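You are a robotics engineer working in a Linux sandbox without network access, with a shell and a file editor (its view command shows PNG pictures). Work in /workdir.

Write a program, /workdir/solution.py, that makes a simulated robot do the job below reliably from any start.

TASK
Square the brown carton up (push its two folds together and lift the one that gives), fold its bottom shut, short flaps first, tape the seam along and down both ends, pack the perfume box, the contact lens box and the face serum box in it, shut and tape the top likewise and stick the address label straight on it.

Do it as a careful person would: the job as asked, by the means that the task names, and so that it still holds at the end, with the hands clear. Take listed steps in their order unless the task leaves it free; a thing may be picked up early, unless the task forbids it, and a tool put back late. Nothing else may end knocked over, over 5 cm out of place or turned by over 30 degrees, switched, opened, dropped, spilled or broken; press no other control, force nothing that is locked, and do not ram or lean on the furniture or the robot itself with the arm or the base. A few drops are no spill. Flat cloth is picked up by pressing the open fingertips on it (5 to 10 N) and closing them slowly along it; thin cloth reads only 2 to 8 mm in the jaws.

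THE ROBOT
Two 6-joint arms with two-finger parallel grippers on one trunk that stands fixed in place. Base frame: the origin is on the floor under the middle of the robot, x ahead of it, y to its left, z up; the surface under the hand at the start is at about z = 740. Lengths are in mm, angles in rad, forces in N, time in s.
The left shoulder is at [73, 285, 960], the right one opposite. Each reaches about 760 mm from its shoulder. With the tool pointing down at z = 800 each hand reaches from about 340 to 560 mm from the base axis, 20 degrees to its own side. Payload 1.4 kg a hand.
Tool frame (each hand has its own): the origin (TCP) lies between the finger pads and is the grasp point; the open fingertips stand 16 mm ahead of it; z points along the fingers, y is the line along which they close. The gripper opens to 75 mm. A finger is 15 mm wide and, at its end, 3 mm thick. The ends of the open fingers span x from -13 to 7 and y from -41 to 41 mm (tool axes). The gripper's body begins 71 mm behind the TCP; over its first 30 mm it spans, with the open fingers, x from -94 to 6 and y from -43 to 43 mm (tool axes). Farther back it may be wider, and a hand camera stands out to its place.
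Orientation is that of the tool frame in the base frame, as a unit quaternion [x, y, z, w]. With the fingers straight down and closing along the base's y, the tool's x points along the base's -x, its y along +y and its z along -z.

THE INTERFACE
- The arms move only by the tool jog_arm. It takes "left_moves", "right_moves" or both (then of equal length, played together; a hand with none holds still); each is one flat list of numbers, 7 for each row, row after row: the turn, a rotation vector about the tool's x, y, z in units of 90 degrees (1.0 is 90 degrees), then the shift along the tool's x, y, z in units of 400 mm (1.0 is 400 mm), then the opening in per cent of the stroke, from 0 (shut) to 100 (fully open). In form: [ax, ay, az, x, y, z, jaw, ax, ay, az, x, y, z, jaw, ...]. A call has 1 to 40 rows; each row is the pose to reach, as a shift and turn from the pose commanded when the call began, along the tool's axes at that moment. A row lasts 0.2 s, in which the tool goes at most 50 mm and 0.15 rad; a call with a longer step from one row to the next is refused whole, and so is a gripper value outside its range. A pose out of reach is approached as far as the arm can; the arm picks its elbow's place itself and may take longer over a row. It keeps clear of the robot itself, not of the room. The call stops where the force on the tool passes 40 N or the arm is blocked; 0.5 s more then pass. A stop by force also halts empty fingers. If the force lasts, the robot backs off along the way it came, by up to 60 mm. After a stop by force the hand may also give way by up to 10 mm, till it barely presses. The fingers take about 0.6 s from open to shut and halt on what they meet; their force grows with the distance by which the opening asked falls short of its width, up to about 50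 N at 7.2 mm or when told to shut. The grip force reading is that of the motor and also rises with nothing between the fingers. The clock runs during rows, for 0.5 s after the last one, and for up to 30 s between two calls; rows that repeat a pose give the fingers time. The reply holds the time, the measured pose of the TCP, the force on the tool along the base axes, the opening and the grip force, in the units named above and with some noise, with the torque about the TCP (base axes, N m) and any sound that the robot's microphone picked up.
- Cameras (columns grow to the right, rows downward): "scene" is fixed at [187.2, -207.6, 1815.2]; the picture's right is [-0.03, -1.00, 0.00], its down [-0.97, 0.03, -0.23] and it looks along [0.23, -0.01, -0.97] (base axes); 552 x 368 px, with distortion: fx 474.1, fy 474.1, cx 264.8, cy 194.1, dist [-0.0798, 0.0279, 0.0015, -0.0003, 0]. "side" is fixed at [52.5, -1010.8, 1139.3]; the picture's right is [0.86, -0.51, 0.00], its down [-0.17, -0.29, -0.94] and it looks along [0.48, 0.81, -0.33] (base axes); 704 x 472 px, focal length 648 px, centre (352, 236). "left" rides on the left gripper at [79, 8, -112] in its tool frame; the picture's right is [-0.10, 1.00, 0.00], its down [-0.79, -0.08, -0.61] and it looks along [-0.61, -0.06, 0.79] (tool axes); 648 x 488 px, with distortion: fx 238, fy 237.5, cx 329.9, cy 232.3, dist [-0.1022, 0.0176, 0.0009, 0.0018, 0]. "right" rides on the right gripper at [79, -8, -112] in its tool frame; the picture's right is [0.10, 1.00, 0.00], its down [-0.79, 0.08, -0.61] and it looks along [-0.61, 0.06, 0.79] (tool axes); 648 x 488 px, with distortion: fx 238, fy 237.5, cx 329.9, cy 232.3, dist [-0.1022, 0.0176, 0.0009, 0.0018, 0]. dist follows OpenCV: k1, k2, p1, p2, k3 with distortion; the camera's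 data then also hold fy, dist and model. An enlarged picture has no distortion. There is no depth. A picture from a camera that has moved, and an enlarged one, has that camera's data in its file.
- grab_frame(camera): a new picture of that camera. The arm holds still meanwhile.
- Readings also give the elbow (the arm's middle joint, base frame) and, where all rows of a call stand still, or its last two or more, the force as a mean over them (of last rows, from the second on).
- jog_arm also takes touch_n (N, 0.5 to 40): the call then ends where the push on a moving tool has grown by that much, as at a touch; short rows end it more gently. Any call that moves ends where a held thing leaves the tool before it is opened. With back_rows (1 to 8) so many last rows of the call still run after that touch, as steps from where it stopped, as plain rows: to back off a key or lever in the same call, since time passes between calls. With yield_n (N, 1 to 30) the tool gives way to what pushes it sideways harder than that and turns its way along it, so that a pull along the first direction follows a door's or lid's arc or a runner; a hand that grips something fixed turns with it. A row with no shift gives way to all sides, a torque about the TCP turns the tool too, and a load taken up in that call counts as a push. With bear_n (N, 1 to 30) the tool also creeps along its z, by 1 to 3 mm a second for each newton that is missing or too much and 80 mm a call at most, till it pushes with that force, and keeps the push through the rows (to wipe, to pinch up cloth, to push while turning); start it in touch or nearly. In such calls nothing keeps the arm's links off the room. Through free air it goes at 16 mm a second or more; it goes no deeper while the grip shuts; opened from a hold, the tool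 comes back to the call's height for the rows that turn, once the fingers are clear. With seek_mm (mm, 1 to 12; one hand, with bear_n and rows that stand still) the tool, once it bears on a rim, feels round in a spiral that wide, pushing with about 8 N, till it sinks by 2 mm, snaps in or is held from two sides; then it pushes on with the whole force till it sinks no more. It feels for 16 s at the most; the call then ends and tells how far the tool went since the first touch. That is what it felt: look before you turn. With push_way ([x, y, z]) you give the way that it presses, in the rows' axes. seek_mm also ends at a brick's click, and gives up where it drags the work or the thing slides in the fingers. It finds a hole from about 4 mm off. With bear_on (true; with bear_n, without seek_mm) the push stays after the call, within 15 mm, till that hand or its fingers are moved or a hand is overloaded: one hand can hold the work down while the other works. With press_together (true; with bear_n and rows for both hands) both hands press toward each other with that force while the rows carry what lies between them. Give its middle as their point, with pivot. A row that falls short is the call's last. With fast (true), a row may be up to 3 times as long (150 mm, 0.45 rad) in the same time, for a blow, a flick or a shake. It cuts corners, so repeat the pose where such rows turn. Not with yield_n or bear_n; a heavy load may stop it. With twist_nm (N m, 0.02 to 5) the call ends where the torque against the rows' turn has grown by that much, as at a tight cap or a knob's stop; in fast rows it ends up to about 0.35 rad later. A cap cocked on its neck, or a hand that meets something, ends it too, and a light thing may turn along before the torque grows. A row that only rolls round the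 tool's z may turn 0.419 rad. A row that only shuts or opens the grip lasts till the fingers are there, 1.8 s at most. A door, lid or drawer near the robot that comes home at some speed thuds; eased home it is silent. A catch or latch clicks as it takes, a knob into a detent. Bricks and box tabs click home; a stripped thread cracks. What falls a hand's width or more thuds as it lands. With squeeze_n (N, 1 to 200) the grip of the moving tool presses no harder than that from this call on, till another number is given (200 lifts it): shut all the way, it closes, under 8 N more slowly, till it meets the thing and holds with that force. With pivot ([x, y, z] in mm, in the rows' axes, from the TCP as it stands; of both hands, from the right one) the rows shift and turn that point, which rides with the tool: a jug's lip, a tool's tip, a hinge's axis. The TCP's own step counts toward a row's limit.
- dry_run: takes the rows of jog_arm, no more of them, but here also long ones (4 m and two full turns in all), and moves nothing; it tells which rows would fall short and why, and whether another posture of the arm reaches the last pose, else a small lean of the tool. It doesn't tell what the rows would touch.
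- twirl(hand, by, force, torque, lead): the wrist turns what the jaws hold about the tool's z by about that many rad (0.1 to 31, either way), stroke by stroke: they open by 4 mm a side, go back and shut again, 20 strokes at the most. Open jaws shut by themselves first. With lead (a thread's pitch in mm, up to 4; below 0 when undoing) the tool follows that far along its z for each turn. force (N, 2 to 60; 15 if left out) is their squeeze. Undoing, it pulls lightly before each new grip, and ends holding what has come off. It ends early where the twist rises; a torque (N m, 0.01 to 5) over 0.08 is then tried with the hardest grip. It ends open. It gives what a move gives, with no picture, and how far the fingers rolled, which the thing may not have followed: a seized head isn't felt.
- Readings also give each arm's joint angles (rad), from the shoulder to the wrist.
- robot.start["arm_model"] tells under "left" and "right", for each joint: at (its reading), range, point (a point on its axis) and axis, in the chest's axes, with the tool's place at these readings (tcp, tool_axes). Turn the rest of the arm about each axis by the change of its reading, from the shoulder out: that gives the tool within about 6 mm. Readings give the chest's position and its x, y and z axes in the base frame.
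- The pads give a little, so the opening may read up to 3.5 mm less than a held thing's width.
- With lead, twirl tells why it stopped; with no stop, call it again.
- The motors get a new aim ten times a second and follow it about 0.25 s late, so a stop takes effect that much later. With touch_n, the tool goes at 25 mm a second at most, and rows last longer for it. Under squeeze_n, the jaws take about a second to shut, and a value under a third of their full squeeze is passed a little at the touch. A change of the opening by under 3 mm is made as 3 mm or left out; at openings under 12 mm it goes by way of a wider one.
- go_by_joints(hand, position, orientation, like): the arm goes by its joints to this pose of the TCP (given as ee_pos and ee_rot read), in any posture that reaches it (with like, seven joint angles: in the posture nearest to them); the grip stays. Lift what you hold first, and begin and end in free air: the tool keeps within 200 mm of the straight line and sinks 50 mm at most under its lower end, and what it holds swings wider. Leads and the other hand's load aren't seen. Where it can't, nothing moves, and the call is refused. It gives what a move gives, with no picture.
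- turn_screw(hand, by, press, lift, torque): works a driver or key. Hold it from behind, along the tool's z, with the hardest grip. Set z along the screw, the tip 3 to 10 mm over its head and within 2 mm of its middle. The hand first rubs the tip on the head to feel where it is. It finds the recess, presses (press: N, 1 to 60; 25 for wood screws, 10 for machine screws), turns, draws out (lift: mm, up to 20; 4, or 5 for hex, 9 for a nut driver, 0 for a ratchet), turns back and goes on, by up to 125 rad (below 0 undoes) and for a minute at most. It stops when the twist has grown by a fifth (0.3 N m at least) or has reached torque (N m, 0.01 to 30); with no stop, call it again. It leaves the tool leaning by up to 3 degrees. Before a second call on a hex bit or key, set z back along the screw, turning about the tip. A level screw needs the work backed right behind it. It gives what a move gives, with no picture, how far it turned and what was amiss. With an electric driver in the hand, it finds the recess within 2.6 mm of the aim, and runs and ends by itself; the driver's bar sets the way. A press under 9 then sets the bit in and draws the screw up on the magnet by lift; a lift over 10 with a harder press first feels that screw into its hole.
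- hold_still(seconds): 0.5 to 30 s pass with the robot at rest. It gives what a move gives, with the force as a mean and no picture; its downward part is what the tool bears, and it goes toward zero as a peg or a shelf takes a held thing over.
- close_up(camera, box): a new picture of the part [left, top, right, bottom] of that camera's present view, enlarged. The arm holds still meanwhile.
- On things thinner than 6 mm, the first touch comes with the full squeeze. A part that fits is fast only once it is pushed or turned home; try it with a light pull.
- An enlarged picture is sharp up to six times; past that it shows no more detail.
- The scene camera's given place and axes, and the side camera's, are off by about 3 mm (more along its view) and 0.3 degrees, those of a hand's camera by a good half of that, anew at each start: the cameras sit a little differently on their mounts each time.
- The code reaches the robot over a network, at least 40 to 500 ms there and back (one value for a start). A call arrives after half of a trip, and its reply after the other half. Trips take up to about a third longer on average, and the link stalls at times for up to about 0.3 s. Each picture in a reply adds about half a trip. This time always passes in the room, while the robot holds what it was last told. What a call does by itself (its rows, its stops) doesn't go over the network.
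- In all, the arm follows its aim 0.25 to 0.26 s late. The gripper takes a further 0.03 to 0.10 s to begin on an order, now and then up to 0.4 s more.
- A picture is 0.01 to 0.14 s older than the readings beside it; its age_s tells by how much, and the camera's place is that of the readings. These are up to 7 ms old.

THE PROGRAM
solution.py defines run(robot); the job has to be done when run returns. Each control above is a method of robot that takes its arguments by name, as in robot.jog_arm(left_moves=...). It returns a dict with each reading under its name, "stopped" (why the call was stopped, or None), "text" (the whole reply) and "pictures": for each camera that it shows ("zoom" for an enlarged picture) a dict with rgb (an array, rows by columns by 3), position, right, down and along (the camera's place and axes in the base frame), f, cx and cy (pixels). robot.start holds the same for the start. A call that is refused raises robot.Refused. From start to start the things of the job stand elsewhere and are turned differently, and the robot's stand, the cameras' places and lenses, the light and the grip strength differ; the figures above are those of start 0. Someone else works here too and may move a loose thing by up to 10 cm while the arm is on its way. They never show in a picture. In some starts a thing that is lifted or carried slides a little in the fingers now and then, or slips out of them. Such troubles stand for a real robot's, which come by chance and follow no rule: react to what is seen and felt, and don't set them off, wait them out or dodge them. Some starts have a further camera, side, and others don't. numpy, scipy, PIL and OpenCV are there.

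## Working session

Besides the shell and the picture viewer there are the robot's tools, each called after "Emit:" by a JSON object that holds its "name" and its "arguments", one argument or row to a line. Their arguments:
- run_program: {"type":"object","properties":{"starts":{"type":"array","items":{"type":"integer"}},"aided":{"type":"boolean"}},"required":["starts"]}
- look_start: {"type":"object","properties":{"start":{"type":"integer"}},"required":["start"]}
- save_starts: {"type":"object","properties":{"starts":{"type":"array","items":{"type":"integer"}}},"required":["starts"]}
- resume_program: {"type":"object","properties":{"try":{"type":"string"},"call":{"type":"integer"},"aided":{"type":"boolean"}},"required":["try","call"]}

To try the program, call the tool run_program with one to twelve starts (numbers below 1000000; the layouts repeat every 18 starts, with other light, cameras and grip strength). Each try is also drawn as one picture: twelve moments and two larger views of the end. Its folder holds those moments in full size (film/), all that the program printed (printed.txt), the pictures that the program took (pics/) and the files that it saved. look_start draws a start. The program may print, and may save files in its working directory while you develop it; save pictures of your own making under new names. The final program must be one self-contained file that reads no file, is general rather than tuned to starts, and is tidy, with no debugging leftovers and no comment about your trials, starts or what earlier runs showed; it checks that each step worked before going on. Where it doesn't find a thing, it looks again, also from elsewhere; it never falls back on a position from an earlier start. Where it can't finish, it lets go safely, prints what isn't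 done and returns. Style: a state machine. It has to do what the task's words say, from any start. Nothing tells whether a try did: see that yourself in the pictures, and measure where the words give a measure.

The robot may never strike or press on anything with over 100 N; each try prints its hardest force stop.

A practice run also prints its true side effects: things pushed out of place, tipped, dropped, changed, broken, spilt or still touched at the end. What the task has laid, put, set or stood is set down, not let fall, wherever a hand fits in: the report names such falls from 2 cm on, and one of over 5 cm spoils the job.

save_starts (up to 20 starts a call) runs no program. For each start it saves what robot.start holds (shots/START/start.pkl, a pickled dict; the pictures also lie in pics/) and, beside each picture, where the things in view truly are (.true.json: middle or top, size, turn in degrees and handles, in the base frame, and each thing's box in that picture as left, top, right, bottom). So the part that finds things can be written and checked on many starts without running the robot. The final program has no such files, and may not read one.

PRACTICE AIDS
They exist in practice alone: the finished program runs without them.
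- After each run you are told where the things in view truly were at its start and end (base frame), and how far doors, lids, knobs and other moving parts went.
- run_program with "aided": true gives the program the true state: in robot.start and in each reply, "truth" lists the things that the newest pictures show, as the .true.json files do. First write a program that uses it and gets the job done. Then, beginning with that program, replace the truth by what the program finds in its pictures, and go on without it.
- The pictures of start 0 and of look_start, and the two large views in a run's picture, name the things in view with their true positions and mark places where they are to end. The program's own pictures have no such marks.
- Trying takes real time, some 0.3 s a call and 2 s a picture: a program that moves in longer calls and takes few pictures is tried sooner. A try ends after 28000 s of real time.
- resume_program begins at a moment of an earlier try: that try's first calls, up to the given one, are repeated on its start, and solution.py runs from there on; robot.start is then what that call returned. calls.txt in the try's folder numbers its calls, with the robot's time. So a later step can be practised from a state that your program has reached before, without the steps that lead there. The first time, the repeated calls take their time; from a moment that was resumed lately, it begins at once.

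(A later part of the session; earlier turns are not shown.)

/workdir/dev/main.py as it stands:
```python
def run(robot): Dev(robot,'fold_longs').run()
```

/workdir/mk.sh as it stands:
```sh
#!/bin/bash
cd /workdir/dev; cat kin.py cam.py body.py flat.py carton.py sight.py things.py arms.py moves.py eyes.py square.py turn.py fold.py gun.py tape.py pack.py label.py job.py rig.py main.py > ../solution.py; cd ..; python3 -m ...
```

```bash
cd /workdir && cat dev/square.py dev/moves.py dev/arms.py
```

```text
# ---------------------------------------------------------------- sliding the flat carton and squaring it up

FLAT_SKEW, FLAT_TOP = 2.0, 10.0
PRESS_AT, FOLD_AT = {LEFT: -80.0, RIGHT: 90.0}, {LEFT: -109.0, RIGHT: 264.0}
# The left fingers are shut. The right ones are a little open: the outer one pushes and the inner one stays over the fold.
FOLD_GAP = {LEFT: 0.0, RIGHT: 20.0}
EDGE = {LEFT: vec(-1.5, -3, 16), RIGHT: vec(-1.5, -FOLD_GAP[RIGHT] / 2, 16)}


def opened(C, skew=FLAT_SKEW):
    """The flat carton at C, with its walls raised to so many degrees."""
    K = Carton(C, skew * DEG)
    return K.copy(C @ pose(np.eye(3), BOARD / 2 * Z - K.wall(0)[0]))


def flat_frame(K):
    """The frame of the flat carton that a lying one came from."""
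    return K.T @ pose(np.eye(3), K.wall(0)[0] - BOARD / 2 * Z)


def over_flat(C, hand, pitch, lean):
    return C[:3, :3] @ down(90, pitch, -SIDE[hand] * lean)


def slide_way(K, N, boxes):
    """The flat's poses on the way from K to N that has most room, and that room."""
    A, B = flat_frame(K), flat_frame(N)
    corners = [blend(A, B, 0.5)] + [pose(M[:3, :3], (P[0, 3], Q[1, 3], TABLE)) for M in (A, B) for P, Q in ((A, B), (B, A))]
    ways = [[blend(P, Q, s) for P, Q in ((A, via), (via, B)) for s in (0.25, 0.5, 0.75, 1)] for via in corners]
    rooms = [min(10, *(carton_room(opened(C), boxes) for C in way[1:])) for way in ways]
    return [A] + ways[int(np.argmax(rooms))], max(rooms)


def press_posture(arms, way, hand, boxes):
    """Shut fingertips on top of the flat; at(flat, height)."""

    def at(option, C, up=0):
        pitch, lean, near = option
        return placed(over_flat(C, hand, pitch, lean), apply(C, (PRESS_AT[hand], -near, FLAT_TOP + up)))

    def steps(at):
        return [(at(C, up), boxes, []) for C, up in ((way[0], 45), (way[0], 0), (way[4], 0), (way[-1], 0), (way[-1], 45))]

    return choose(arms, hand, at, choices((0, 10, 20), (18, 26), (0, 35, -35)), steps, 0, 10)


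def slide(arms, K, N, boxes):
    """Drags the flat carton over the table under the fingertips of both hands."""
    way, _ = slide_way(K, N, boxes)
    at = {h: need(press_posture(arms, way, h, boxes), "slide the carton") for h in HANDS}
    for hand in HANDS:
        arms.grip(hand, 0, squeeze_n=200)
        arms.travel(hand, at[hand](way[0], 45), boxes + K.panels(), keep=12)
    arms.follow({h: [at[h](way[0], 3)] for h in HANDS}, 60)
    touch_down(arms, {h: at[h](way[0]) for h in HANDS}, 8)
    drags = {h: np.zeros(3) for h in HANDS}
    for C in way[1:] + way[-1:] * 3:
        lags = {h: -arms.miss(h, at[h](C)) * (1, 1, 0) for h in HANDS}
        for hand, lag in lags.items():
            drags[hand] = 0.5 * drags[hand] + 0.4 * lag
            drags[hand] *= min(1, 6 / (np.linalg.norm(drags[hand]) + 1e-6))
        arms.follow({h: [bearing(arms, h, at[h](C), drags[h] - 8 * Z)] for h in HANDS}, 60)
    note("slid", *[arms.miss(h, at[h](way[-1])) for h in HANDS])
    arms.follow({h: [arms.at(h), shifted(arms.at(h), 45 * Z)] for h in HANDS}, 50)


def fold_place(skew):
    """Where the right fold is, in the flat's frame, and the way out to it from the hinge of the wall that carries it."""
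    out = vec(np.cos(skew * DEG), 0, np.sin(skew * DEG))
    return vec(LONG / 2, -20, BOARD) + WIDE * out, out


def edge_posture(arms, C, hand, boxes):
    """A fingertip with its inner edge at a point in the flat's frame; at(point)."""

    def at(option, point):
        pitch, growth = option
        R = over_flat(C, hand, pitch + growth * np.clip((point[2] - 60) / 90 + max(105 - point[0], 0) / 100, 0, 1), 30)
        return placed(R, apply(C, point), EDGE[hand])

    def steps(at):
        start = vec(FOLD_AT[hand], -20, 6)
        points = [start + 45 * Z, start] + ([fold_place(a)[0] for a in (45, 90, 135)] if hand == RIGHT else [start + vec(-50, 0, 40)])
        loaded = arms.exerting(hand, at(start), (TIP, 24 * SIDE[hand] * C[:3, 0]))
        return [(at(point), boxes, []) for point in points] + [(shifted(loaded, 25 * Z), [], [])]

    return choose(arms, hand, at, choices((0, 8, 15), (0, 12, 24) if hand == RIGHT else (0,)), steps, FOLD_GAP[hand], 12)


def squaring_spare(arms, K, boxes):
    C = flat_frame(K)
    spare = [edge_posture(arms, C, h, boxes).spare - 4 for h in HANDS]
    return min(spare + [carton_room(opened(C, a), boxes) - 8 for a in (FLAT_SKEW, 90, 135)])


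class Squarer:
    """Pushes the two folds together, the left hand standing on the table as a stop, and lifts the right one.

    Heights are reckoned from where the right fingertips touch the table.
    """

    def __init__(self, arms, K, boxes):
        self.arms, self.K, self.C, self.boxes = arms, K, flat_frame(K), boxes
        self.at = {h: need(edge_posture(arms, self.C, h, boxes), "square the carton") for h in HANDS}
        self.zero, self.trim, self.stop = np.zeros(3), 0.0, True

    def tip(self, hand):
        return apply(inv(self.C) @ self.arms.at(hand), EDGE[hand])

    def fold(self):
        """The right fingertips' distance from the hinge, and the wall's angle that this place means."""
        d = self.tip(RIGHT) - self.zero - (fold_place(0)[0] - WIDE * X)
        return np.hypot(d[0], d[2]), np.arctan2(d[2], d[0]) / DEG

    def lead(self, point, force, speed=40):
        """Aims the right fingertips at a point, with a force in the flat's axes; the left ones push back."""
        arms, R = self.arms, self.C[:3, :3]
        aims = {RIGHT: [arms.exerting(RIGHT, self.at[RIGHT](point + self.trim * Z), (EDGE[RIGHT], R @ force))]}
        if self.stop:
            here = self.tip(LEFT)
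            aims[LEFT] = [arms.exerting(LEFT, self.at[LEFT]((here[0], -20, here[2])), (EDGE[LEFT], R @ vec(-force[0], 0, -8)))]
        if arms.follow(aims, speed):
            raise Trouble("the folds wouldn't give")

    def swing(self, skew, push, lift):
        """Takes the fold along its arc, pushing toward the hinge."""
        point, out = fold_place(skew)
        self.lead(point + self.zero + (self.fold()[0] - WIDE) * out, lift * np.cross(out, Y) - push * out)
        note("fold", skew, self.fold(), self.tip(RIGHT), self.arms.force(RIGHT) @ self.C[:3, :3], walls(self.arms))

    def set_hands(self):
        arms, starts = self.arms, {h: vec(FOLD_AT[h], -20, 7) for h in HANDS}
        for hand, point in starts.items():
            arms.grip(hand, FOLD_GAP[hand], squeeze_n=200)
            arms.travel(hand, self.at[hand](point + 45 * Z), self.boxes + self.K.panels(), keep=12)
        goals = {h: self.at[h](point) for h, point in starts.items()}
        arms.follow({h: [T] for h, T in goals.items()}, 50)
        arms.settle(goals, 1.5)
        touch_down(arms, goals, 6)
        self.zero[2] = self.tip(RIGHT)[2] - 1.5
        note("touch", self.tip(LEFT), self.tip(RIGHT))
        if max(abs(self.zero[2]), abs(self.tip(LEFT)[2] - 3)) > 8:
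            raise Trouble("the fingertips didn't find the table beside the folds")

    def crack(self, height, push):
        """Pushes the folds together with the right fingertips at that height, and lifts. Tells whether the walls rose."""
        level = self.zero[2] + height
        self.lead(vec(FOLD_AT[RIGHT], -20, level + 2), np.zeros(3))
        for force in (0, 0, 1.5, 3, 3, 3, 3):
            self.lead(vec(self.tip(RIGHT)[0] if force else FOLD_AT[RIGHT] - 2, -20, level), -force * X)
            self.trim += 0.7 * np.clip(level - self.tip(RIGHT)[2], -2, 2)
        for force in (7, 12, push, push):
            self.lead(vec(self.tip(RIGHT)[0], -20, level), -force * X)
        self.trim, self.zero[0] = 0.0, self.tip(RIGHT)[0] - (LONG / 2 + WIDE)
        note("pushed", height, push, self.tip(LEFT), self.tip(RIGHT), self.arms.gap(RIGHT))
        for skew in (5, 9, 14, 20, 27, 35):
            self.swing(skew, push, 0.6)
        if 135 < self.fold()[0] < 157:
            return True
        for skew in (24, 12, 3):
            self.swing(skew, 5, 0)
        return False

    def square(self):
        arms = self.arms
        self.set_hands()
        if not any(self.crack(*attempt) for attempt in ((9.3, 19), (10.6, 23), (8.2, 23))):
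            raise Trouble("neither fold gave")
        for skew, push in ((42, 14), (50, 10), (59, 7), (68, 6), (78, 6)):
            self.swing(skew, push, 1.5)
        self.stop, here = False, self.tip(LEFT)
        arms.move(LEFT, *[self.at[LEFT](here + vec(-u, 0, z)) for u, z in ((0, 1), (15, 6), (60, 40))], speed=60)
        arms.travel(LEFT, PARK[LEFT], self.boxes + opened(self.C, 80).panels(), guarded=False)
        for skew in (88, 98, 108, 118, 128, 136, 141):
            self.swing(skew, 5, 2)
        arms.rest(8)
        for skew in (130, 120, 110, 100):
            self.swing(skew, 4, 0)
        arms.shift(RIGHT, 45 * Z, speed=40)

# ---------------------------------------------------------------- choosing postures

Posture = namedtuple("Posture", "spare at")


def choices(*ranges):
    """All combinations, those of early entries first."""
    indices = sorted(product(*(range(len(r)) for r in ranges)), key=sum)
    return [tuple(r[i] for r, i in zip(ranges, index)) for index in indices]


def score(arms, hand, steps, gap, others, enough, beat):
    """The least of reach margin (in half degrees) and clearance (mm) over steps: (pose, boxes to avoid, boxes the tip may touch)."""
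    worst = enough
    for T, _, _ in steps:
        worst = min(worst, arms.solve(hand, T)[1] / DEG * 2 - 6)
        if worst <= beat:
            return worst
    for T, avoid, touch in steps:
        balls = arms.balls(hand, T, gap)
        depth = (balls[:, :3] - T[:3, 3]) @ T[:3, 2] + balls[:, 3]
        hind = balls[(depth < -12) | (np.arange(len(balls)) >= 2 * len(FINGER))]
        worst = min(worst, clearance(balls, avoid + BODY), clearance(hind, touch + [TOP]), own_clearance(hand, T, balls))
        if others is not None:
            worst = min(worst, ball_clearance(balls, others) - 10)
        if worst <= beat:
            break
    return worst


def choose(arms, hand, at, options, steps, gap, enough, others=None):
    """Of the postures at(option, ...), the first whose steps have enough room, else the one with most."""
    top = Posture(-np.inf, None)
    for option in options:
        posture = partial(at, option)
        spare = score(arms, hand, steps(posture), gap, others, enough, top.spare)
        if spare > top.spare:
            top = Posture(spare, posture)
        if spare >= enough:
            break
    return top


def need(posture, what, least=0.0):
    """A posture's poses, if it has room."""
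    if posture.spare < least:
        raise Trouble(f"no room to {what}")
    return posture.at


def leaning(away, lean, x):
    """Tool axes pointing down, the hand leaning by so many degrees toward a level direction."""
    return frame(-Z * np.cos(lean * DEG) - away * np.sin(lean * DEG), x)


def carton_room(K, boxes):
    """How far the carton stays from the boxes."""
    points = np.vstack([apply(T, RIM[::2] * half) for T, half in K.panels()])
    return clearance(np.column_stack([points, np.full(len(points), BOARD / 2)]), boxes + BODY)


def bearing(arms, hand, T, force):
    """The aim for T, taken to the height that the fingertips have now, at which they exert that force."""
    return arms.exerting(hand, shifted(T, arms.miss(hand, T)[2] * Z), (TIP, force))


def touch_down(arms, goals, force):
    """Lowers the fingertips till they bear on something with that force."""
    for _ in range(8):
        before = [arms.at(h)[2, 3] for h in goals]
        arms.follow({h: [bearing(arms, h, T, -force * Z)] for h, T in goals.items()}, 30)
        if max(z - arms.at(h)[2, 3] for z, h in zip(before, goals)) < 0.3:
            return
    raise Trouble("the fingertips met nothing")

# ---------------------------------------------------------------- moving the arms

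HANDS = (LEFT, RIGHT)
OTHER = {LEFT: RIGHT, RIGHT: LEFT}
STROKE = 75.0
STIFFNESS = vec(370, 370, 280, 20, 16, 15) * 1000
BODY = [block(30, 0, 0, (260, 850, 125))] + [block(*MOUNT[h][:2], 0, (104, 92, 250)) for h in HANDS]
TOP = pose(np.eye(3), (900, 0, TABLE - 50)), vec(780, 1500, 50)


class Trouble(Exception):
    """A step can't go on as planned."""


class Spent(Trouble):
    """A step has failed too often."""


def down(yaw=0.0, pitch=0.0, roll=0.0):
    """Tool axes pointing down, turned by yaw; the fingers lean outward by pitch and to the left by roll (degrees)."""
    return rot(Z, yaw * DEG) @ rot(Y, -pitch * DEG) @ rot(X, roll * DEG) @ np.diag([-1.0, 1, -1])


PARK = {LEFT: pose(down(72), (160, 600, 975)), RIGHT: pose(down(-72), (160, -600, 975))}


def placed(R, point, on_tool=TIP):
    """The tool pose with axes R that puts a point of the tool at a given place."""
    return pose(R, np.asarray(point, float) - R @ np.asarray(on_tool, float))


class Arms:
    """Both arms, in true poses: what the motors read is corrected by each arm's joint offsets and shift."""

    def __init__(self, robot):
        self.robot, self.reading = robot, robot.start
        self.fix = {h: np.zeros(9) for h in HANDS}
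        self.sent = {h: self.raw(h) for h in HANDS}
        self.jaw = {h: 100.0 for h in HANDS}
        self.load = {h: None for h in HANDS}
        self.random = np.random.default_rng(0)
        self.heard = ""
        self.adrift = set()
        self.guard = None

    def raw(self, hand):
        return pose(Rot.from_quat(self.reading[hand + "_ee_rot"]).as_matrix(), self.reading[hand + "_ee_pos"])

    def joints(self, hand):
        return np.delete(np.array(self.reading[hand + "_joint angles"], float), 2)

    def true(self, hand, T, fix=None):
        fix = self.fix[hand] if fix is None else fix
        return shifted(chain(hand, solve(hand, T)[0] + fix[:6])[0], fix[6:])

    def solve(self, hand, T):
        """The motors' angles for a true pose, and their distance from the joints' ends."""
        q, margin = solve(hand, shifted(T, -self.fix[hand][6:]))
        own = q - self.fix[hand][:6]
        return own, min(margin, np.min(own - Q_LOW), np.min(Q_HIGH - own))

    def forward(self, hand, q):
        return shifted(chain(hand, q + self.fix[hand][:6])[0], self.fix[hand][6:])

    def at(self, hand):
        return self.true(hand, self.raw(hand))

    def aim(self, hand):
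        return self.true(hand, self.sent[hand])

    def miss(self, hand, T=None):
        """How far the fingertips are from where they are aimed, or from where they would be with the tool at T."""
        return apply(self.at(hand), TIP) - apply(self.aim(hand) if T is None else T, TIP)

    def gap(self, hand):
        return float(self.reading[hand + "_finger_gap"])

    def force(self, hand):
        return np.array(self.reading.get(hand + "_mean force", self.reading[hand + "_wrist_force"]), float)

    def balls(self, hand, T=None, gap=None):
        T = self.at(hand) if T is None else T
        return balls_at(hand, T, self.gap(hand) if gap is None else gap, self.load[hand])

    def rest(self, seconds=0.5):
        self.reading = self.robot.hold_still(seconds=seconds)

    def play(self, paths, jaws=None, **options):
        """Plays true poses as rows. Returns why it was stopped, or None."""
        self.jaw.update(jaws or {})
        count = max(map(len, paths.values()))
        raws = {}
        for hand, path in paths.items():
            solved = [self.solve(hand, T) for T in path]
            if min(margin for _, margin in solved) < 0:
                raise Trouble(f"the {hand} hand can't reach that far")
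            raws[hand] = [chain(hand, q)[0] for q, _ in solved]
            raws[hand] += raws[hand][-1:] * (count - len(path))
        for first in range(0, count, 40):
            rows = {}
            for hand, path in raws.items():
                steps = [inv(self.sent[hand]) @ T for T in path[first:first + 40]]
                rows[hand + "_moves"] = [float(v) for D in steps
                                         for v in (*rotvec(D[:3, :3]) / (np.pi / 2), *D[:3, 3] / 400, self.jaw[hand])]
            self.reading = self.robot.jog_arm(**rows, **options)
            self.heard += "".join(line for line in self.reading["text"].split("\n") if "heard" in line)
            self.sent.update({hand: path[:first + 40][-1] for hand, path in raws.items()})
            if self.reading["stopped"]:
                self.sent = {h: self.raw(h) for h in HANDS}
                return self.reading["stopped"]
            if "out of reach" in self.reading["text"]:
                self.adrift.update(raws)
                lost = [h for h in raws if apart(self.sent[h], self.raw(h))[0] > 20]
                self.sent.update({h: self.raw(h) for h in lost})
                if lost:
                    raise Trouble("an arm fell short of its way")
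        return None

    def regain(self, hand):
        """After a row that fell short the robot's aim isn't known; in free air this gives it a known one."""
        if hand in self.adrift:
            T = self.sent[hand]
            self.reading = self.robot.go_by_joints(
                hand=hand, position=T[:3, 3].tolist(), orientation=Rot.from_matrix(T[:3, :3]).as_quat().tolist(),
                like=list(self.reading[hand + "_joint angles"]))
            self.adrift.discard(hand)

    def follow(self, ways, speed=150.0, spin=0.5, jaws=None, **options):
        """Takes each hand from its aim through its poses, all in step, setting off and arriving gently."""
        count = max(map(len, ways.values()))
        ways = {h: [self.aim(h)] + list(w) + list(w[-1:]) * (count - len(w)) for h, w in ways.items()}
        times = [0.0]
        for i in range(count):
            need = 1e-4
            for hand, way in ways.items():
                far, turn = apart(way[i], way[i + 1])
                swing = np.abs(self.solve(hand, way[i])[0] - self.solve(hand, way[i + 1])[0]).max()
                need = max(need, far / min(speed, 220), turn / min(spin, 0.65), swing / 0.8)
            times.append(times[-1] + need)
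        rows = int(np.ceil(times[-1] / 0.2)) + (1 if times[-1] > 0.4 else 0)
        pace = np.ones(rows)
        pace[[0, -1]] = 0.5
        moments = np.interp(np.cumsum(pace) / pace.sum() * times[-1], times, np.arange(count + 1))
        legs = np.minimum(moments.astype(int), count - 1)
        paths = {h: [blend(w[i], w[i + 1], m - i) for i, m in zip(legs, moments)] for h, w in ways.items()}
        return self.play(paths, jaws, **options)

    def move(self, hand, *way, **options):
        return self.follow({hand: way}, **options)

    def shift(self, hand, by, **options):
        return self.move(hand, shifted(self.aim(hand), np.asarray(by, float)), **options)

    def back_off(self, hand, way=None):
        """Draws the hand back from where it stands, along its fingers unless another way is given, as far as it can."""
        T = self.at(hand)
        way = -T[:3, 2] if way is None else way
        stops = takewhile(lambda P: self.solve(hand, P)[1] > 0.01, [shifted(T, d * way) for d in (0, 15, 30, 45, 60)])
        if apart(T, PARK[hand])[0] > 60:
            self.move(hand, self.aim(hand), *stops, speed=60)

    def grip(self, hand, opening, **options):
        """Opens or shuts the fingers to so many mm."""
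        return self.play({hand: [self.aim(hand)]}, {hand: float(np.clip(opening / STROKE * 100, 0, 100))}, **options)

    def settle(self, goals, within=0.6, tries=3):
        """Trims the aims till the hands are read at their goals."""
        for _ in range(tries):
            off = {h: T for h, T in goals.items()
                   if apart(T, self.at(h))[0] > within or apart(T, self.at(h))[1] > within / 100}
            if not off:
                return
            self.follow({h: [T @ inv(self.at(h)) @ self.aim(h)] for h, T in off.items()})

    def levers(self, hand, T, on_tool):
        """Joint torques (N mm) for each newton along the base axes at a point of the tool."""
        _, points, axes = chain(hand, self.solve(hand, T)[0] + self.fix[hand][:6])
        return np.cross(axes, apply(T, on_tool) - self.fix[hand][6:] - points)

    def exerting(self, hand, T, *pushes):
        """The aim at which the soft arm stands at T while it exerts these (point of the tool, force)."""
        torque = sum(self.levers(hand, T, point) @ force for point, force in pushes)
        return self.forward(hand, self.solve(hand, T)[0] + torque / STIFFNESS)

    def felt(self, hand, on_tool, *known):
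        """The force that the tool exerts at a point, besides the known ones, judged by how the joints give way."""
        T = self.at(hand)
        give = self.solve(hand, self.aim(hand))[0] - self.solve(hand, T)[0]
        give -= sum(self.levers(hand, T, point) @ force for point, force in known) / STIFFNESS
        return np.linalg.lstsq(self.levers(hand, T, on_tool) / STIFFNESS[:, None], give, rcond=None)[0]

    def press_through(self, ways, speed=50.0):
        """Leads loaded hands through poses, adding to each pose what the arm has given way so far."""
        for goals in zip(*ways.values()):
            aims = {}
            for hand, T in zip(ways, goals):
                give = self.solve(hand, self.aim(hand))[0] - self.solve(hand, self.at(hand))[0]
                aims[hand] = [self.forward(hand, self.solve(hand, T)[0] + give)]
            stopped = self.follow(aims, speed)
            if stopped:
                return stopped
        return None

    def room(self, hand, T, boxes, others, gap=None):
        """How far hand, load and arm stay from the boxes, the table, the trunk and the other arm's balls."""
        balls = self.balls(hand, T, gap)
        return min(clearance(balls, boxes + [TOP] + BODY), ball_clearance(balls, others) - 10, own_clearance(hand, T, balls))

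    def route(self, hand, goal, boxes, keep=20.0):
        """Poses that lead the hand by its joints to the goal, clear of everything."""
        others = self.balls(OTHER[hand])
        start = self.aim(hand)
        (first, _), (last, margin) = self.solve(hand, start), self.solve(hand, goal)
        if margin < 0:
            raise Trouble(f"the {hand} hand can't reach that far")
        ends = [(T, self.room(hand, T, boxes, others)) for T in (start, goal)]
        if ends[1][1] < 0:
            raise Trouble(f"no room for the {hand} hand there")

        def poses(a, b):
            n = int(np.abs(b - a).max() / 0.05) + 1
            return [self.forward(hand, a + (b - a) * (i + 1) / n) for i in range(n)]

        def clear(a, b):
            way = poses(a, b)
            for T in way[len(way) // 2::2] + way[::2]:
                need = min([keep] + [room - 2 + 0.15 * apart(T, end)[0] for end, room in ends])
                if self.room(hand, T, boxes, others) < need:
                    return False
            return True

        def lifted(T, q):
            ups = [self.solve(hand, shifted(T, dz * Z + dx * X)) for dz in (60, 130, 210, 300) for dx in (0, -60)]
            return [q] + [up for up, margin in ups if margin > 0.02 and clear(q, up)]

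        def length(stops):
            return sum(np.abs(b - a).max() for a, b in zip(stops[:-1], stops[1:]))

        def joined(stops):
            return [T for a, b in zip(stops[:-1], stops[1:]) for T in poses(a, b)]

        if clear(first, last):
            return poses(first, last)
        outs, ins = lifted(start, first), lifted(goal, last)
        for stops in sorted(([first, a, b, last] for a in outs for b in ins), key=length):
            if clear(stops[1], stops[2]):
                return joined(stops)
        for attempt in range(150):
            a, b = outs[self.random.integers(len(outs))], ins[self.random.integers(len(ins))]
            via = np.clip((a + b) / 2 + self.random.normal(0, 0.25 + attempt / 200, 6), Q_LOW + 0.15, Q_HIGH - 0.15)
            same = np.abs(self.solve(hand, self.forward(hand, via))[0] - via).max() < 1e-3
            way = joined([first, a, via, b, last]) if same and clear(a, via) and clear(via, b) else None
            if way and min(self.solve(hand, T)[1] for T in way) > 0:
                return way
        raise Trouble(f"no clear way for the {hand} hand")

    def travel(self, hand, goal, boxes, keep=20.0, guarded=True):
        """Takes the hand to a pose, and lets the guard see whether the work is still where it was."""
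        stopped = self.follow({hand: self.route(hand, goal, boxes, keep)}, 220, 0.65)
        if stopped:
            raise Trouble(f"the {hand} hand was stopped on its way: {stopped}")
        if guarded and self.guard:
            self.guard()
```

```bash
cd /workdir && cat dev/carton.py dev/body.py v.py
```

```text
# ---------------------------------------------------------------- the opened carton

LONG, WIDE, BOARD, FLAP = 210.0, 150.0, 3.6, 76.8
BOTTOM, LID = -1, 1
END_NAMES = {BOTTOM: "bottom", LID: "top"}
WALL_HALF, FLAP_HALF = (50.4, 46.8), (102.5, 72.0)
HALF = vec(LONG / 2 + BOARD, WALL_HALF[0] + BOARD / 2, WIDE / 2 + BOARD)


class Carton:
    """Pose and shape. Its frame: origin in the middle, x along the long walls, y toward the lid, z from wall 0 to wall 2.

    Walls 0 and 2 are the long ones, 1 (at +x) and 3 the short ones. skew is the angle between walls 0 and 3;
    flaps[end][wall] is 0 in line with the wall and 90 degrees when shut.
    """

    def __init__(self, T, skew=np.pi / 2, flaps=None):
        self.T, self.skew = T, skew
        self.flaps = {end: np.zeros(4) if flaps is None else np.array(flaps[end], float) for end in (BOTTOM, LID)}

    def copy(self, T=None):
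        return Carton(self.T if T is None else T, self.skew, self.flaps)

    def wall(self, i):
        """The middle of a wall's board, its direction round the carton and its outward normal, in the carton's frame."""
        slant = vec(np.cos(self.skew), 0, np.sin(self.skew))
        along = (X, slant, -X, -slant)[i]
        out = vec(along[2], 0, -along[0])
        middle = (-WIDE / 2 * slant, LONG / 2 * X, WIDE / 2 * slant, -LONG / 2 * X)[i]
        return middle + BOARD / 2 * out, along, out

    def flap(self, end, i, angle=None):
        """The middle of a flap's crease, the crease's direction, the flap's direction and its outer normal."""
        middle, along, out = self.wall(i)
        a = self.flaps[end][i] if angle is None else angle
        return (middle + end * WALL_HALF[i % 2] * Y, along,
                end * Y * np.cos(a) - out * np.sin(a), out * np.cos(a) + end * Y * np.sin(a))

    def panels(self):
        """Walls, bottom flaps and lid flaps as boxes in the base frame."""
        boxes = []
        for i in range(4):
            middle, along, out = self.wall(i)
            boxes.append((pose(np.column_stack([along, np.cross(out, along), out]), middle),
                          vec((LONG, WIDE)[i % 2] / 2, WALL_HALF[i % 2], BOARD / 2)))
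        for end in (BOTTOM, LID):
            for i in range(4):
                crease, along, way, out = self.flap(end, i)
                boxes.append((pose(np.column_stack([along, np.cross(out, along), out]), crease + way * FLAP / 2),
                              vec(FLAP_HALF[i % 2], FLAP / 2, BOARD / 2)))
        return [(self.T @ T, half) for T, half in boxes]

    def without(self, *flaps):
        """The panels but for some flaps, each given as (end, wall), and walls, each given as (0, wall)."""
        gone = [{0: 0, BOTTOM: 4, LID: 8}[end] + i for end, i in flaps]
        return [box for k, box in enumerate(self.panels()) if k not in gone]

    @property
    def middle(self):
        return self.T[:3, 3]

    @property
    def left(self):
        """The level direction along the long walls, toward the robot's left."""
        return unit(self.T[:3, 0] * (1, 1, 0)) * np.sign(self.T[1, 0])

    @property
    def far(self):
        return np.cross(self.left, Z)

    @property
    def yaw(self):
        return np.arctan2(self.far[1], self.far[0]) / DEG

    @property
    def lying(self):
        return abs(self.T[2, 1]) < 0.5

    @property
    def upper(self):
        """The end that points up."""
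        return LID if self.T[2, 1] > 0 else BOTTOM

    def facing(self, way):
        """The wall that faces that way."""
        return max(range(4), key=lambda i: self.T[:3, :3] @ self.wall(i)[2] @ way)

    def moved(self, x, y, yaw):
        """The same carton at another place on the table."""
        return self.copy(pose(rot(Z, (yaw - self.yaw) * DEG) @ self.T[:3, :3], (x, y, self.T[2, 3])))

    def set_down(self, T=None):
        """The carton turned as T, and resting on the table."""
        T = self.T if T is None else T
        low = min(B[2, 3] - np.abs(B[2, :3]) @ half for B, half in self.copy(T).panels())
        return self.copy(shifted(T, (TABLE - low) * Z))

# ---------------------------------------------------------------- shapes and clearance

TABLE = 740.0
TIP = vec(0, 0, 16)
# Balls (x, y, z, radius) in the tool frame; a finger's y counts from its inner face.
FINGER = np.array([
    (3, 1.5, 14, 2), (-6, 1.5, 14, 2), (2, 3, 0, 4), (-10, 3, 4, 3), (-21, 3, -2, 3), (0, 6, -15, 6), (-17, 5, -16, 6),
    (-34, 4, -16, 4), (-2, 9, -32, 8), (-22, 8, -33, 9), (-48, 5, -31, 5), (-3, 17, -50, 9), (-25, 12, -50, 11),
    (-48, 8, -49, 9), (-66, 5, -43, 6), (-82, 4, -50, 6), (-98, 3, -53, 6)], float)
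PALM = np.array(
    [(x, y, -74, 13) for x in (-6, -31, -57, -83) for y in (-31, 0, 31)]
    + [(-44, 0, z, 31) for z in (-95, -118, -142, -166)] + [(-84, 0, -96, 16)]
    + [(x, 0, -122, 8) for x in (-5, 15, 35, 55)] + [(85, 0, -120, 23)], float)


def hand_balls(gap):
    one = FINGER + vec(0, gap / 2, 0, 0)
    return np.vstack([one, one * vec(1, -1, 1, 1), PALM])


def arm_balls(hand, q):
    _, p, axes = chain(hand, q)
    away = SIDE[hand] * axes[4]
    balls = [np.r_[p[4] + 46 * away, 34], np.r_[(p[3] + p[4]) / 2 + 30 * away, 32], np.r_[p[3], 42]]
    balls += [np.r_[p[2] + s * (p[3] - p[2]), 42] for s in (0, 0.2, 0.4, 0.6, 0.8)]
    return np.array(balls)


def balls_at(hand, T, gap, load=None):
    """The balls of hand, load and arm with the tool at T, in the base frame."""
    b = hand_balls(gap) if load is None else np.vstack([hand_balls(gap), load])
    return np.vstack([np.column_stack([apply(T, b[:, :3]), b[:, 3]]), arm_balls(hand, solve(hand, T)[0])])


def box_distance(T, half, balls):
    d = np.abs((balls[:, :3] - T[:3, 3]) @ T[:3, :3]) - half
    return np.linalg.norm(np.maximum(d, 0), axis=1) + np.minimum(d.max(1), 0) - balls[:, 3]


def clearance(balls, boxes):
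    return min([box_distance(T, half, balls).min() for T, half in boxes], default=999.0)


def ball_clearance(a, b):
    return (np.linalg.norm(a[:, None, :3] - b[None, :, :3], axis=2) - a[:, None, 3] - b[None, :, 3]).min()


def own_clearance(hand, T, balls):
    """How far the hand and wrist stay from their own upper arm."""
    _, p, _ = chain(hand, solve(hand, T)[0])
    return ball_clearance(balls[:-5], np.array([np.r_[p[1] + s * (p[2] - p[1]), 36] for s in (0, 0.2, 0.4, 0.6)]))


def block(x, y, yaw, size, foot=TABLE):
    """An upright box as (pose of its middle, half sizes)."""
    return pose(rot(Z, yaw), (x, y, foot + size[2] / 2)), np.array(size, float) / 2
#!/usr/bin/env python3
# v.py [run] [cols] [width] [pattern]: montage of saved v*.png of a run + log
import sys,glob,cv2,numpy as np
runs=sorted(glob.glob('/workdir/runs/*'))
r=runs[-1] if len(sys.argv)<2 or sys.argv[1]=='-' else glob.glob(f'/workdir/runs/{sys.argv[1]}_*')[0]
n=int(sys.argv[2]) if len(sys.argv)>2 else 3
w=int(sys.argv[3]) if len(sys.argv)>3 else 480
fs=sorted(glob.glob(r+'/v'+(sys.argv[4] if len(sys.argv)>4 else '')+'*.png'))
if not fs: cv2.imwrite('/tmp/a.png',np.zeros((8,8,3),np.uint8))
if fs:
    ims=[cv2.resize(cv2.imread(f),(w,w*2//3),interpolation=cv2.INTER_AREA) for f in fs]
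    ims=[(255*(i/255.)**0.75).astype(np.uint8) for i in ims]
    ims+=[np.zeros_like(ims[0])]*(-len(ims)%n)
    cv2.imwrite('/tmp/a.png',np.vstack([np.hstack(ims[i:i+n]) for i in range(0,len(ims),n)]))
if len(sys.argv)<=4: print(r);print(open(r+'/log.txt').read())
```

```bash
cd /workdir && echo "def run(robot): Dev(robot).run()" > dev/main.py && ./mk.sh && python3 -c "import solution" && echo ok
```

```text
ok
```

Emit:
{"name": "run_program", "arguments": {
  "starts": [2,8,10],
  "aided": true
}}

```text
start 2: the program ran to its end; ended at 418 s after 246 calls; force stops 0; side effects: none; picture: runs/071_start2/film.png
truly, at the start (base frame, mm): brown carton middle [487.0, -170.0, 742.0], turned -74.0 degrees; perfume box middle [297.0, -29.0, 758.0], turned -116.0 degrees; brown carton inside top [445.0, -182.0, 818.0], turned -74.0 degrees; contact lens box middle [491.0, 220.0, 753.0], turned -151.0 degrees; face serum box middle [327.0, 208.0, 757.0], turned 24.0 degrees; address label middle [548.0, 67.0, 815.0], turned -116.0 degrees; brown carton left bottom flap middle [397.0, -164.0, 748.0], turned to 0.0 degrees (shut 90.0, open 0.0); brown carton front bottom flap middle [402.0, -194.0, 742.0], turned to 0.0 degrees (shut 90.0, open 0.0); brown carton left wall middle [479.0, -141.0, 748.0], turned to 2.0 degrees (shut 90.0, open 0.0); brown carton back bottom flap middle [444.0, -339.0, 751.0], turned to 0.0 degrees (shut 90.0, open 0.0); brown carton right bottom flap middle [456.0, -366.0, 744.0], turned to -0.0 degrees (shut 90.0, open 0.0); brown carton back wall middle [529.0, -314.0, 751.0], turned to 178.0 degrees (shut 90.0, open 0.0); brown carton left top flap middle [561.0, -117.0, 748.0], turned to 0.0 degrees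 (shut 90.0, open 0.0); brown carton right wall middle [537.0, -343.0, 744.0], turned to 2.0 degrees (shut 90.0, open 0.0); brown carton front top flap middle [573.0, -145.0, 742.0], turned to 0.0 degrees (shut 90.0, open 0.0); brown carton back top flap middle [614.0, -289.0, 751.0], turned to 0.0 degrees (shut 90.0, open 0.0)
truly, at the end (base frame, mm): brown carton middle [368.0, -42.0, 742.0], turned -87.0 degrees; perfume box middle [335.0, 293.0, 758.0], turned -179.0 degrees; brown carton inside top [323.0, -44.0, 818.0], turned -87.0 degrees; contact lens box middle [491.0, 220.0, 753.0], turned -151.0 degrees; face serum box middle [327.0, 208.0, 757.0], turned 24.0 degrees; address label middle [548.0, 67.0, 815.0], turned -116.0 degrees; red tape gun middle [460.0, -548.0, 769.0], turned 26.0 degrees
truly, parts that move: brown carton left bottom flap turns from 90 (shut) to 0 (open) degrees: 0 at the start, 0 to 0.1 on the way, 0.1 at the end; brown carton front bottom flap turns from 90 (shut) to 0 (open) degrees: 0 at the start, 0 to 1.1 on the way, 0.9 at the end; brown carton left wall turns from 90 (shut) to 0 (open) degrees: 2 at the start, 2 to 80.6 on the way, 23.7 at the end; brown carton back bottom flap turns from 90 (shut) to 0 (open) degrees: 0 at the start, 0 to 0.1 on the way, 0.1 at the end; brown carton right bottom flap turns from 90 (shut) to 0 (open) degrees: -0 at the start, -0 to 0.2 on the way, 0.1 at the end; brown carton back wall turns from 90 (shut) to 0 (open) degrees: 178 at the start, 99.4 to 178 on the way, 156.3 at the end; brown carton left top flap turns from 90 (shut) to 0 (open) degrees: 0 at the start, 0 to 0 on the way, 0 at the end; brown carton right wall turns from 90 (shut) to 0 (open) degrees: 2 at the start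, 2 to 80.6 on the way, 23.7 at the end
stand_up: no room to take the carton by a flap
stand_up: no room to take the carton by a flap
stand_up: no room to take the carton by a flap
stand_up: no room to take the carton by a flap
stand_up: no room to take the carton by a flap
stand_up: I didn't manage to stand the carton up
Not done: taping the bottom, packing the face serum box, packing the contact lens box, packing the perfume box, taping the top, the label

start 8: the program ran to its end; ended at 355 s after 207 calls; force stops 0; side effects: none; picture: runs/071_start8/film.png
truly, at the start (base frame, mm): brown carton middle [340.0, -108.0, 742.0], turned -79.0 degrees; perfume box middle [357.0, 194.0, 758.0], turned 119.0 degrees; brown carton inside top [296.0, -117.0, 818.0], turned -79.0 degrees; contact lens box middle [272.0, 184.0, 753.0], turned 95.0 degrees; face serum box middle [526.0, 264.0, 757.0], turned -100.0 degrees; address label middle [535.0, 101.0, 815.0], turned -118.0 degrees; brown carton left wall middle [334.0, -79.0, 748.0], turned to 2.0 degrees (shut 90.0, open 0.0); brown carton left bottom flap middle [251.0, -96.0, 748.0], turned to 0.0 degrees (shut 90.0, open 0.0); brown carton front bottom flap middle [253.0, -126.0, 742.0], turned to 0.0 degrees (shut 90.0, open 0.0); brown carton left top flap middle [417.0, -62.0, 748.0], turned to 0.0 degrees (shut 90.0, open 0.0); brown carton back wall middle [370.0, -255.0, 751.0], turned to 178.0 degrees (shut 90.0, open 0.0); brown carton front top flap middle [427.0, -91.0, 742.0], turned to 0.0 degrees (shut 90.0, open 0.0); brown carton back bottom flap middle [283.0, -273.0, 751.0], turned to 0.0 degrees (shut 90.0, open 0.0); brown carton right wall middle [376.0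, -285.0, 744.0], turned to 2.0 degrees (shut 90.0, open 0.0); brown carton right bottom flap middle [293.0, -302.0, 744.0], turned to -0.0 degrees (shut 90.0, open 0.0); brown carton back top flap middle [457.0, -238.0, 751.0], turned to 0.0 degrees (shut 90.0, open 0.0)
truly, at the end (base frame, mm): brown carton middle [330.0, -23.0, 742.0], turned -83.0 degrees; perfume box middle [357.0, 194.0, 758.0], turned 119.0 degrees; brown carton inside top [286.0, -29.0, 818.0], turned -83.0 degrees; contact lens box middle [272.0, 184.0, 753.0], turned 95.0 degrees; face serum box middle [526.0, 264.0, 757.0], turned -100.0 degrees; address label middle [535.0, 101.0, 815.0], turned -118.0 degrees; red tape gun middle [450.0, -497.0, 769.0], turned 32.0 degrees
truly, parts that move: brown carton left wall turns from 90 (shut) to 0 (open) degrees: 2 at the start, 2 to 80.7 on the way, 24.4 at the end; brown carton left bottom flap turns from 90 (shut) to 0 (open) degrees: 0 at the start, 0 to 0 on the way, 0 at the end; brown carton front bottom flap turns from 90 (shut) to 0 (open) degrees: 0 at the start, 0 to 0 on the way, 0 at the end; brown carton left top flap turns from 90 (shut) to 0 (open) degrees: 0 at the start, 0 to 0 on the way, 0 at the end; brown carton back wall turns from 90 (shut) to 0 (open) degrees: 178 at the start, 99.3 to 178 on the way, 155.6 at the end; brown carton front top flap turns from 90 (shut) to 0 (open) degrees: 0 at the start, 0 to 0 on the way, 0 at the end; brown carton back bottom flap turns from 90 (shut) to 0 (open) degrees: 0 at the start, 0 to 0 on the way, 0 at the end; brown carton right wall turns from 90 (shut) to 0 (open) degrees: 2 at the start, 2 to 80.7 on the way, 24.4 at the end
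stand_up: no room to take the carton by a flap
stand_up: no room to take the carton by a flap
stand_up: no room to take the carton by a flap
stand_up: no room to take the carton by a flap
stand_up: no room to take the carton by a flap
stand_up: I didn't manage to stand the carton up
Not done: taping the bottom, packing the face serum box, packing the contact lens box, packing the perfume box, taping the top, the label

start 10: the program ran to its end; ended at 472 s after 250 calls; force stops 0; side effects: none; picture: runs/071_start10/film.png
truly, at the start (base frame, mm): brown carton middle [390.0, -74.0, 742.0], turned -124.0 degrees; perfume box middle [240.0, 118.0, 758.0], turned 168.0 degrees; brown carton inside top [353.0, -49.0, 818.0], turned -124.0 degrees; contact lens box middle [336.0, 159.0, 753.0], turned -84.0 degrees; face serum box middle [448.0, 312.0, 757.0], turned 167.0 degrees; address label middle [482.0, 176.0, 815.0], turned -94.0 degrees; brown carton front bottom flap middle [316.0, -24.0, 742.0], turned to 0.0 degrees (shut 90.0, open 0.0); brown carton back wall middle [305.0, -198.0, 751.0], turned to 178.0 degrees (shut 90.0, open 0.0); brown carton back bottom flap middle [232.0, -147.0, 751.0], turned to 0.0 degrees (shut 90.0, open 0.0); brown carton left bottom flap middle [336.0, -1.0, 748.0], turned to 0.0 degrees (shut 90.0, open 0.0); brown carton left wall middle [407.0, -49.0, 748.0], turned to 2.0 degrees (shut 90.0, open 0.0); brown carton right bottom flap middle [218.0, -174.0, 744.0], turned to -0.0 degrees (shut 90.0, open 0.0); brown carton right wall middle [288.0, -223.0, 744.0], turned to 2.0 degrees (shut 90.0, open 0.0); brown carton front top flap middle [463.0, -124.0, 742.0], turned to 0.0 degrees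 (shut 90.0, open 0.0); brown carton left top flap middle [477.0, -97.0, 748.0], turned to 0.0 degrees (shut 90.0, open 0.0); brown carton back top flap middle [378.0, -248.0, 751.0], turned to 0.0 degrees (shut 90.0, open 0.0)
truly, at the end (base frame, mm): perfume box middle [278.0, 257.0, 758.0], turned 60.0 degrees; brown carton inside top [312.0, -1.0, 818.0], turned -96.0 degrees; contact lens box middle [336.0, 159.0, 753.0], turned -84.0 degrees; face serum box middle [448.0, 312.0, 757.0], turned 167.0 degrees; address label middle [482.0, 176.0, 815.0], turned -94.0 degrees; red tape gun middle [380.0, -478.0, 769.0], turned 25.0 degrees
truly, parts that move: brown carton front bottom flap turns from 90 (shut) to 0 (open) degrees: 0 at the start, 0 to 0.7 on the way, 0.7 at the end; brown carton back wall turns from 90 (shut) to 0 (open) degrees: 178 at the start, 99 to 178 on the way, 161.1 at the end; brown carton back bottom flap turns from 90 (shut) to 0 (open) degrees: 0 at the start, 0 to 0 on the way, 0 at the end; brown carton left bottom flap turns from 90 (shut) to 0 (open) degrees: 0 at the start, 0 to 0.2 on the way, 0.2 at the end; brown carton left wall turns from 90 (shut) to 0 (open) degrees: 2 at the start, 2 to 81 on the way, 18.9 at the end; brown carton right bottom flap turns from 90 (shut) to 0 (open) degrees: -0 at the start, -0.1 to -0 on the way, -0.1 at the end; brown carton right wall turns from 90 (shut) to 0 (open) degrees: 2 at the start, 2 to 81 on the way, 18.9 at the end; brown carton front top flap turns from 90 (shut) to 0 (open) degrees: 0 at the start, 0 to 0.1 on the way, 0 at the end
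stand_up: no room to take the carton by a flap
stand_up: no room to take the carton by a flap
stand_up: no room to take the carton by a flap
stand_up: no room to take the carton by a flap
stand_up: no room to take the carton by a flap
stand_up: I didn't manage to stand the carton up
Not done: taping the bottom, packing the face serum box, packing the contact lens box, packing the perfume box, taping the top, the label
```

```bash
cd /workdir && grep -v "^  \. \(seen\|place\)" runs/071_start8/log.txt | sed -n 1,60p | cut -c1-170; echo; grep "fold\|pushed\|touch\|slid" runs/071_start2/log.txt | cut -c1-150 | head -40
```

```text
find_flat n=0 t=0 cpu=1
  . flat [ 342.4 -108.3] 11.6 0.83
calibrate n=4 t=7 cpu=1
  . flat [ 342.4 -108.3] 11.6 0.85
  . calibrated left 7 [1.4 1.6 1.5 1.5 1.5 2.6 1.4] 0.04
calibrate n=21 t=33 cpu=3
  . flat [ 342.4 -108.2] 11.6 0.84
  . calibrated right 7 [3.  1.5 1.6 1.5 1.7 3.1 1.7] 0.05
calibrate n=38 t=66 cpu=5
clear_table n=49 t=66 cpu=6
  . gun goal 10.0 [0. 0.] 6
  . gun [ 467.  -493.2] 0.69
lay_ready n=66 t=93 cpu=7
  . flat [ 342.4 -108.3] 11.6 0.84
square n=68 t=93 cpu=9
  . touch [-115.8  -21.5    0.4] [267.5 -19.9   4. ]
  . pushed 9.3 19 [-113.1  -20.8    3.4] [234.4 -18.6  10.7] 21.0
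  . fold 5 [151.6   3.3] [235.7 -15.   14.8] [16.3  2.3 -3.4] [[  3.]
 [742.]]
  . fold 9 [151.7   7.3] [234.8 -15.8  25.4] [16.2  2.1 -2.2] [[  7.]
 [742.]]
  . fold 14 [151.8  12.2] [232.7 -16.5  38.3] [15.1  1.5 -1. ] [[ 12.]
 [742.]]
  . fold 20 [151.9  17.8] [229.  -16.9  52.5] [16.3  0.8 -0.6] [[ 18.]
 [742.]]
  . fold 27 [152.1  24.5] [222.7 -17.4  69.2] [14.   1.1  0.9] [[ 25.]
 [742.]]
  . fold 35 [152.4  32. ] [213.5 -17.6  86.9] [13.2  2.3  2. ] [[ 33.]
 [742.]]
  . fold 42 [153.3  39.4] [202.8 -18.9 103.4] [10.6  3.   2.8] [[ 40.]
 [742.]]
  . fold 50 [153.8  47.4] [188.6 -18.5 119.2] [8.  0.9 1.5] [[ 49.]
 [742.]]
  . fold 59 [153.9  56.1] [170.2 -18.7 133.8] [6.6 0.8 2.2] [[ 58.]
 [742.]]
  . fold 68 [153.5  65.9] [146.9 -18.4 146.2] [5.6 3.6 2.9] [[ 69.]
 [743.]]
  . fold 78 [152.5  77. ] [118.7 -17.6 154.7] [5.6 4.3 6.3] [[ 81.]
 [743.]]
  . fold 88 [149.2  88.5] [ 88.1 -23.1 155.2] [2.4 5.  0.6] [[ 33.]
 [742.]]
  . fold 98 [146.9  97.6] [ 64.8 -23.6 151.7] [1.8 3.6 0.8] [[ 33.]
 [742.]]
  . fold 108 [142.4 107.1] [ 42.6 -23.5 142.3] [ 0.4 -5.4 -1. ] [[ 33.]
 [742.]]
  . fold 118 [136.4 116.5] [ 23.6 -23.6 128.2] [ 1.  -0.1  1.5] [[ 33.]
 [742.]]
  . fold 128 [128.4 126.7] [  7.6 -23.2 109. ] [ 1.3 -0.8  2.7] [[ 33.]
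 [742.]]
  . fold 136 [118.9 134.6] [  0.8 -23.6  90.7] [1.4 0.1 2.1] [[ 31.]
 [742.]]
  . fold 141 [108.5 140.1] [  1.1 -24.4  75.6] [ 1.3 -4.2  2.4] [[ 25.]
 [742.]]
  . fold 130 [ 97.7 128.1] [ 24.  -21.   82.9] [-1.5 -0.3 -2.3] [[ 24.]
 [742.]]
  . fold 120 [ 89.4 117.8] [ 42.6 -21.5  85.1] [-0.9 -0.7 -2.3] [[ 24.]
 [742.]]
  . fold 110 [ 83.4 106.6] [ 60.5 -20.7  86. ] [-0.3  1.1  1. ] [[ 24.]
 [742.]]
  . fold 100 [78.7 96.4] [ 75.5 -20.9  84.3] [-1.6 -2.5  2.5] [[ 24.]

  . slid [-0.5 -0.4 -3.8] [-0.6 -0.7  1. ]
  . touch [-115.2  -22.7   -0.4] [268.4 -17.8   0.5]
  . pushed 9.3 19 [-111.9  -22.5    2.8] [236.  -21.2   7.4] 21.1
  . fold 5 [150.3   2.8] [236.1 -17.9   9.9] [13.4 -0.5 -0.4] [[  2.]
  . fold 9 [150.9   6.4] [236.  -16.   19.5] [16.5  2.1 -2.1] [[  5.]
  . fold 14 [151.2  10.9] [234.5 -16.   31.3] [15.3  3.8 -2.5] [[ 10.]
  . fold 20 [151.6  16.8] [231.2 -14.1  46.4] [14.3  2.  -1.7] [[ 16.]
  . fold 27 [151.3  23.2] [225.1 -14.   62.2] [14.4  1.3  0.6] [[ 23.]
  . fold 35 [151.4  30.7] [216.2 -14.   80. ] [13.9  1.2  3.2] [[ 31.]
  . fold 42 [152.3  37.7] [206.5 -13.7  95.7] [12.4  3.7  4.8] [[ 38.]
  . fold 50 [152.9  45.5] [193.1 -14.2 111.7] [9.3 3.  3.2] [[ 47.]
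  . fold 59 [152.8  54.8] [174.  -15.1 127.6] [7.1 1.5 3.7] [[ 56.]
  . fold 68 [152.5  64.6] [151.4 -15.5 140.4] [8.6 5.2 7.2] [[ 67.]
  . fold 78 [151.8  77.4] [119.2 -16.3 150.8] [5.7 5.3 9.3] [[ 81.]
  . fold 88 [145.   87.3] [ 92.9 -19.  147.5] [ 1.8  4.8 -0.4] [[ 26.]
  . fold 98 [140.4  97.5] [ 67.6 -19.  141.8] [ 0.8 -0.3 -0.8] [[ 26.]
  . fold 108 [136.1 107. ] [ 46.2 -18.7 132.7] [0.5 0.8 0.4] [[ 26.]
  . fold 118 [129.9 116.9] [ 27.4 -18.6 118.5] [ 0.8 -0.2  2.5] [[ 26.]
  . fold 128 [122.2 126.6] [ 13.2 -19.3 100.8] [0.8 0.3 2.8] [[ 26.]
  . fold 136 [112.9 134.8] [  6.5 -19.4  82.7] [ 1.  -3.1  0.9] [[ 26.]
  . fold 141 [103.7 140.3] [  6.2 -19.9  68.8] [ 0.2 -0.2  2.3] [[ 24.]
  . fold 130 [ 94.1 129.1] [ 26.7 -19.6  75.6] [-1.8 -0.  -1.9] [[ 24.]
  . fold 120 [ 85.7 117.9] [ 45.9 -19.   78.4] [-1.5 -1.6 -0.7] [[ 24.]
  . fold 110 [ 79.  106.9] [ 63.  -18.5  78.2] [-1.7 -5.2  1. ] [[ 24.]
  . fold 100 [74.  96.6] [ 77.6 -18.7  76.2] [-1.5 -5.2  1.9] [[ 24.]
```

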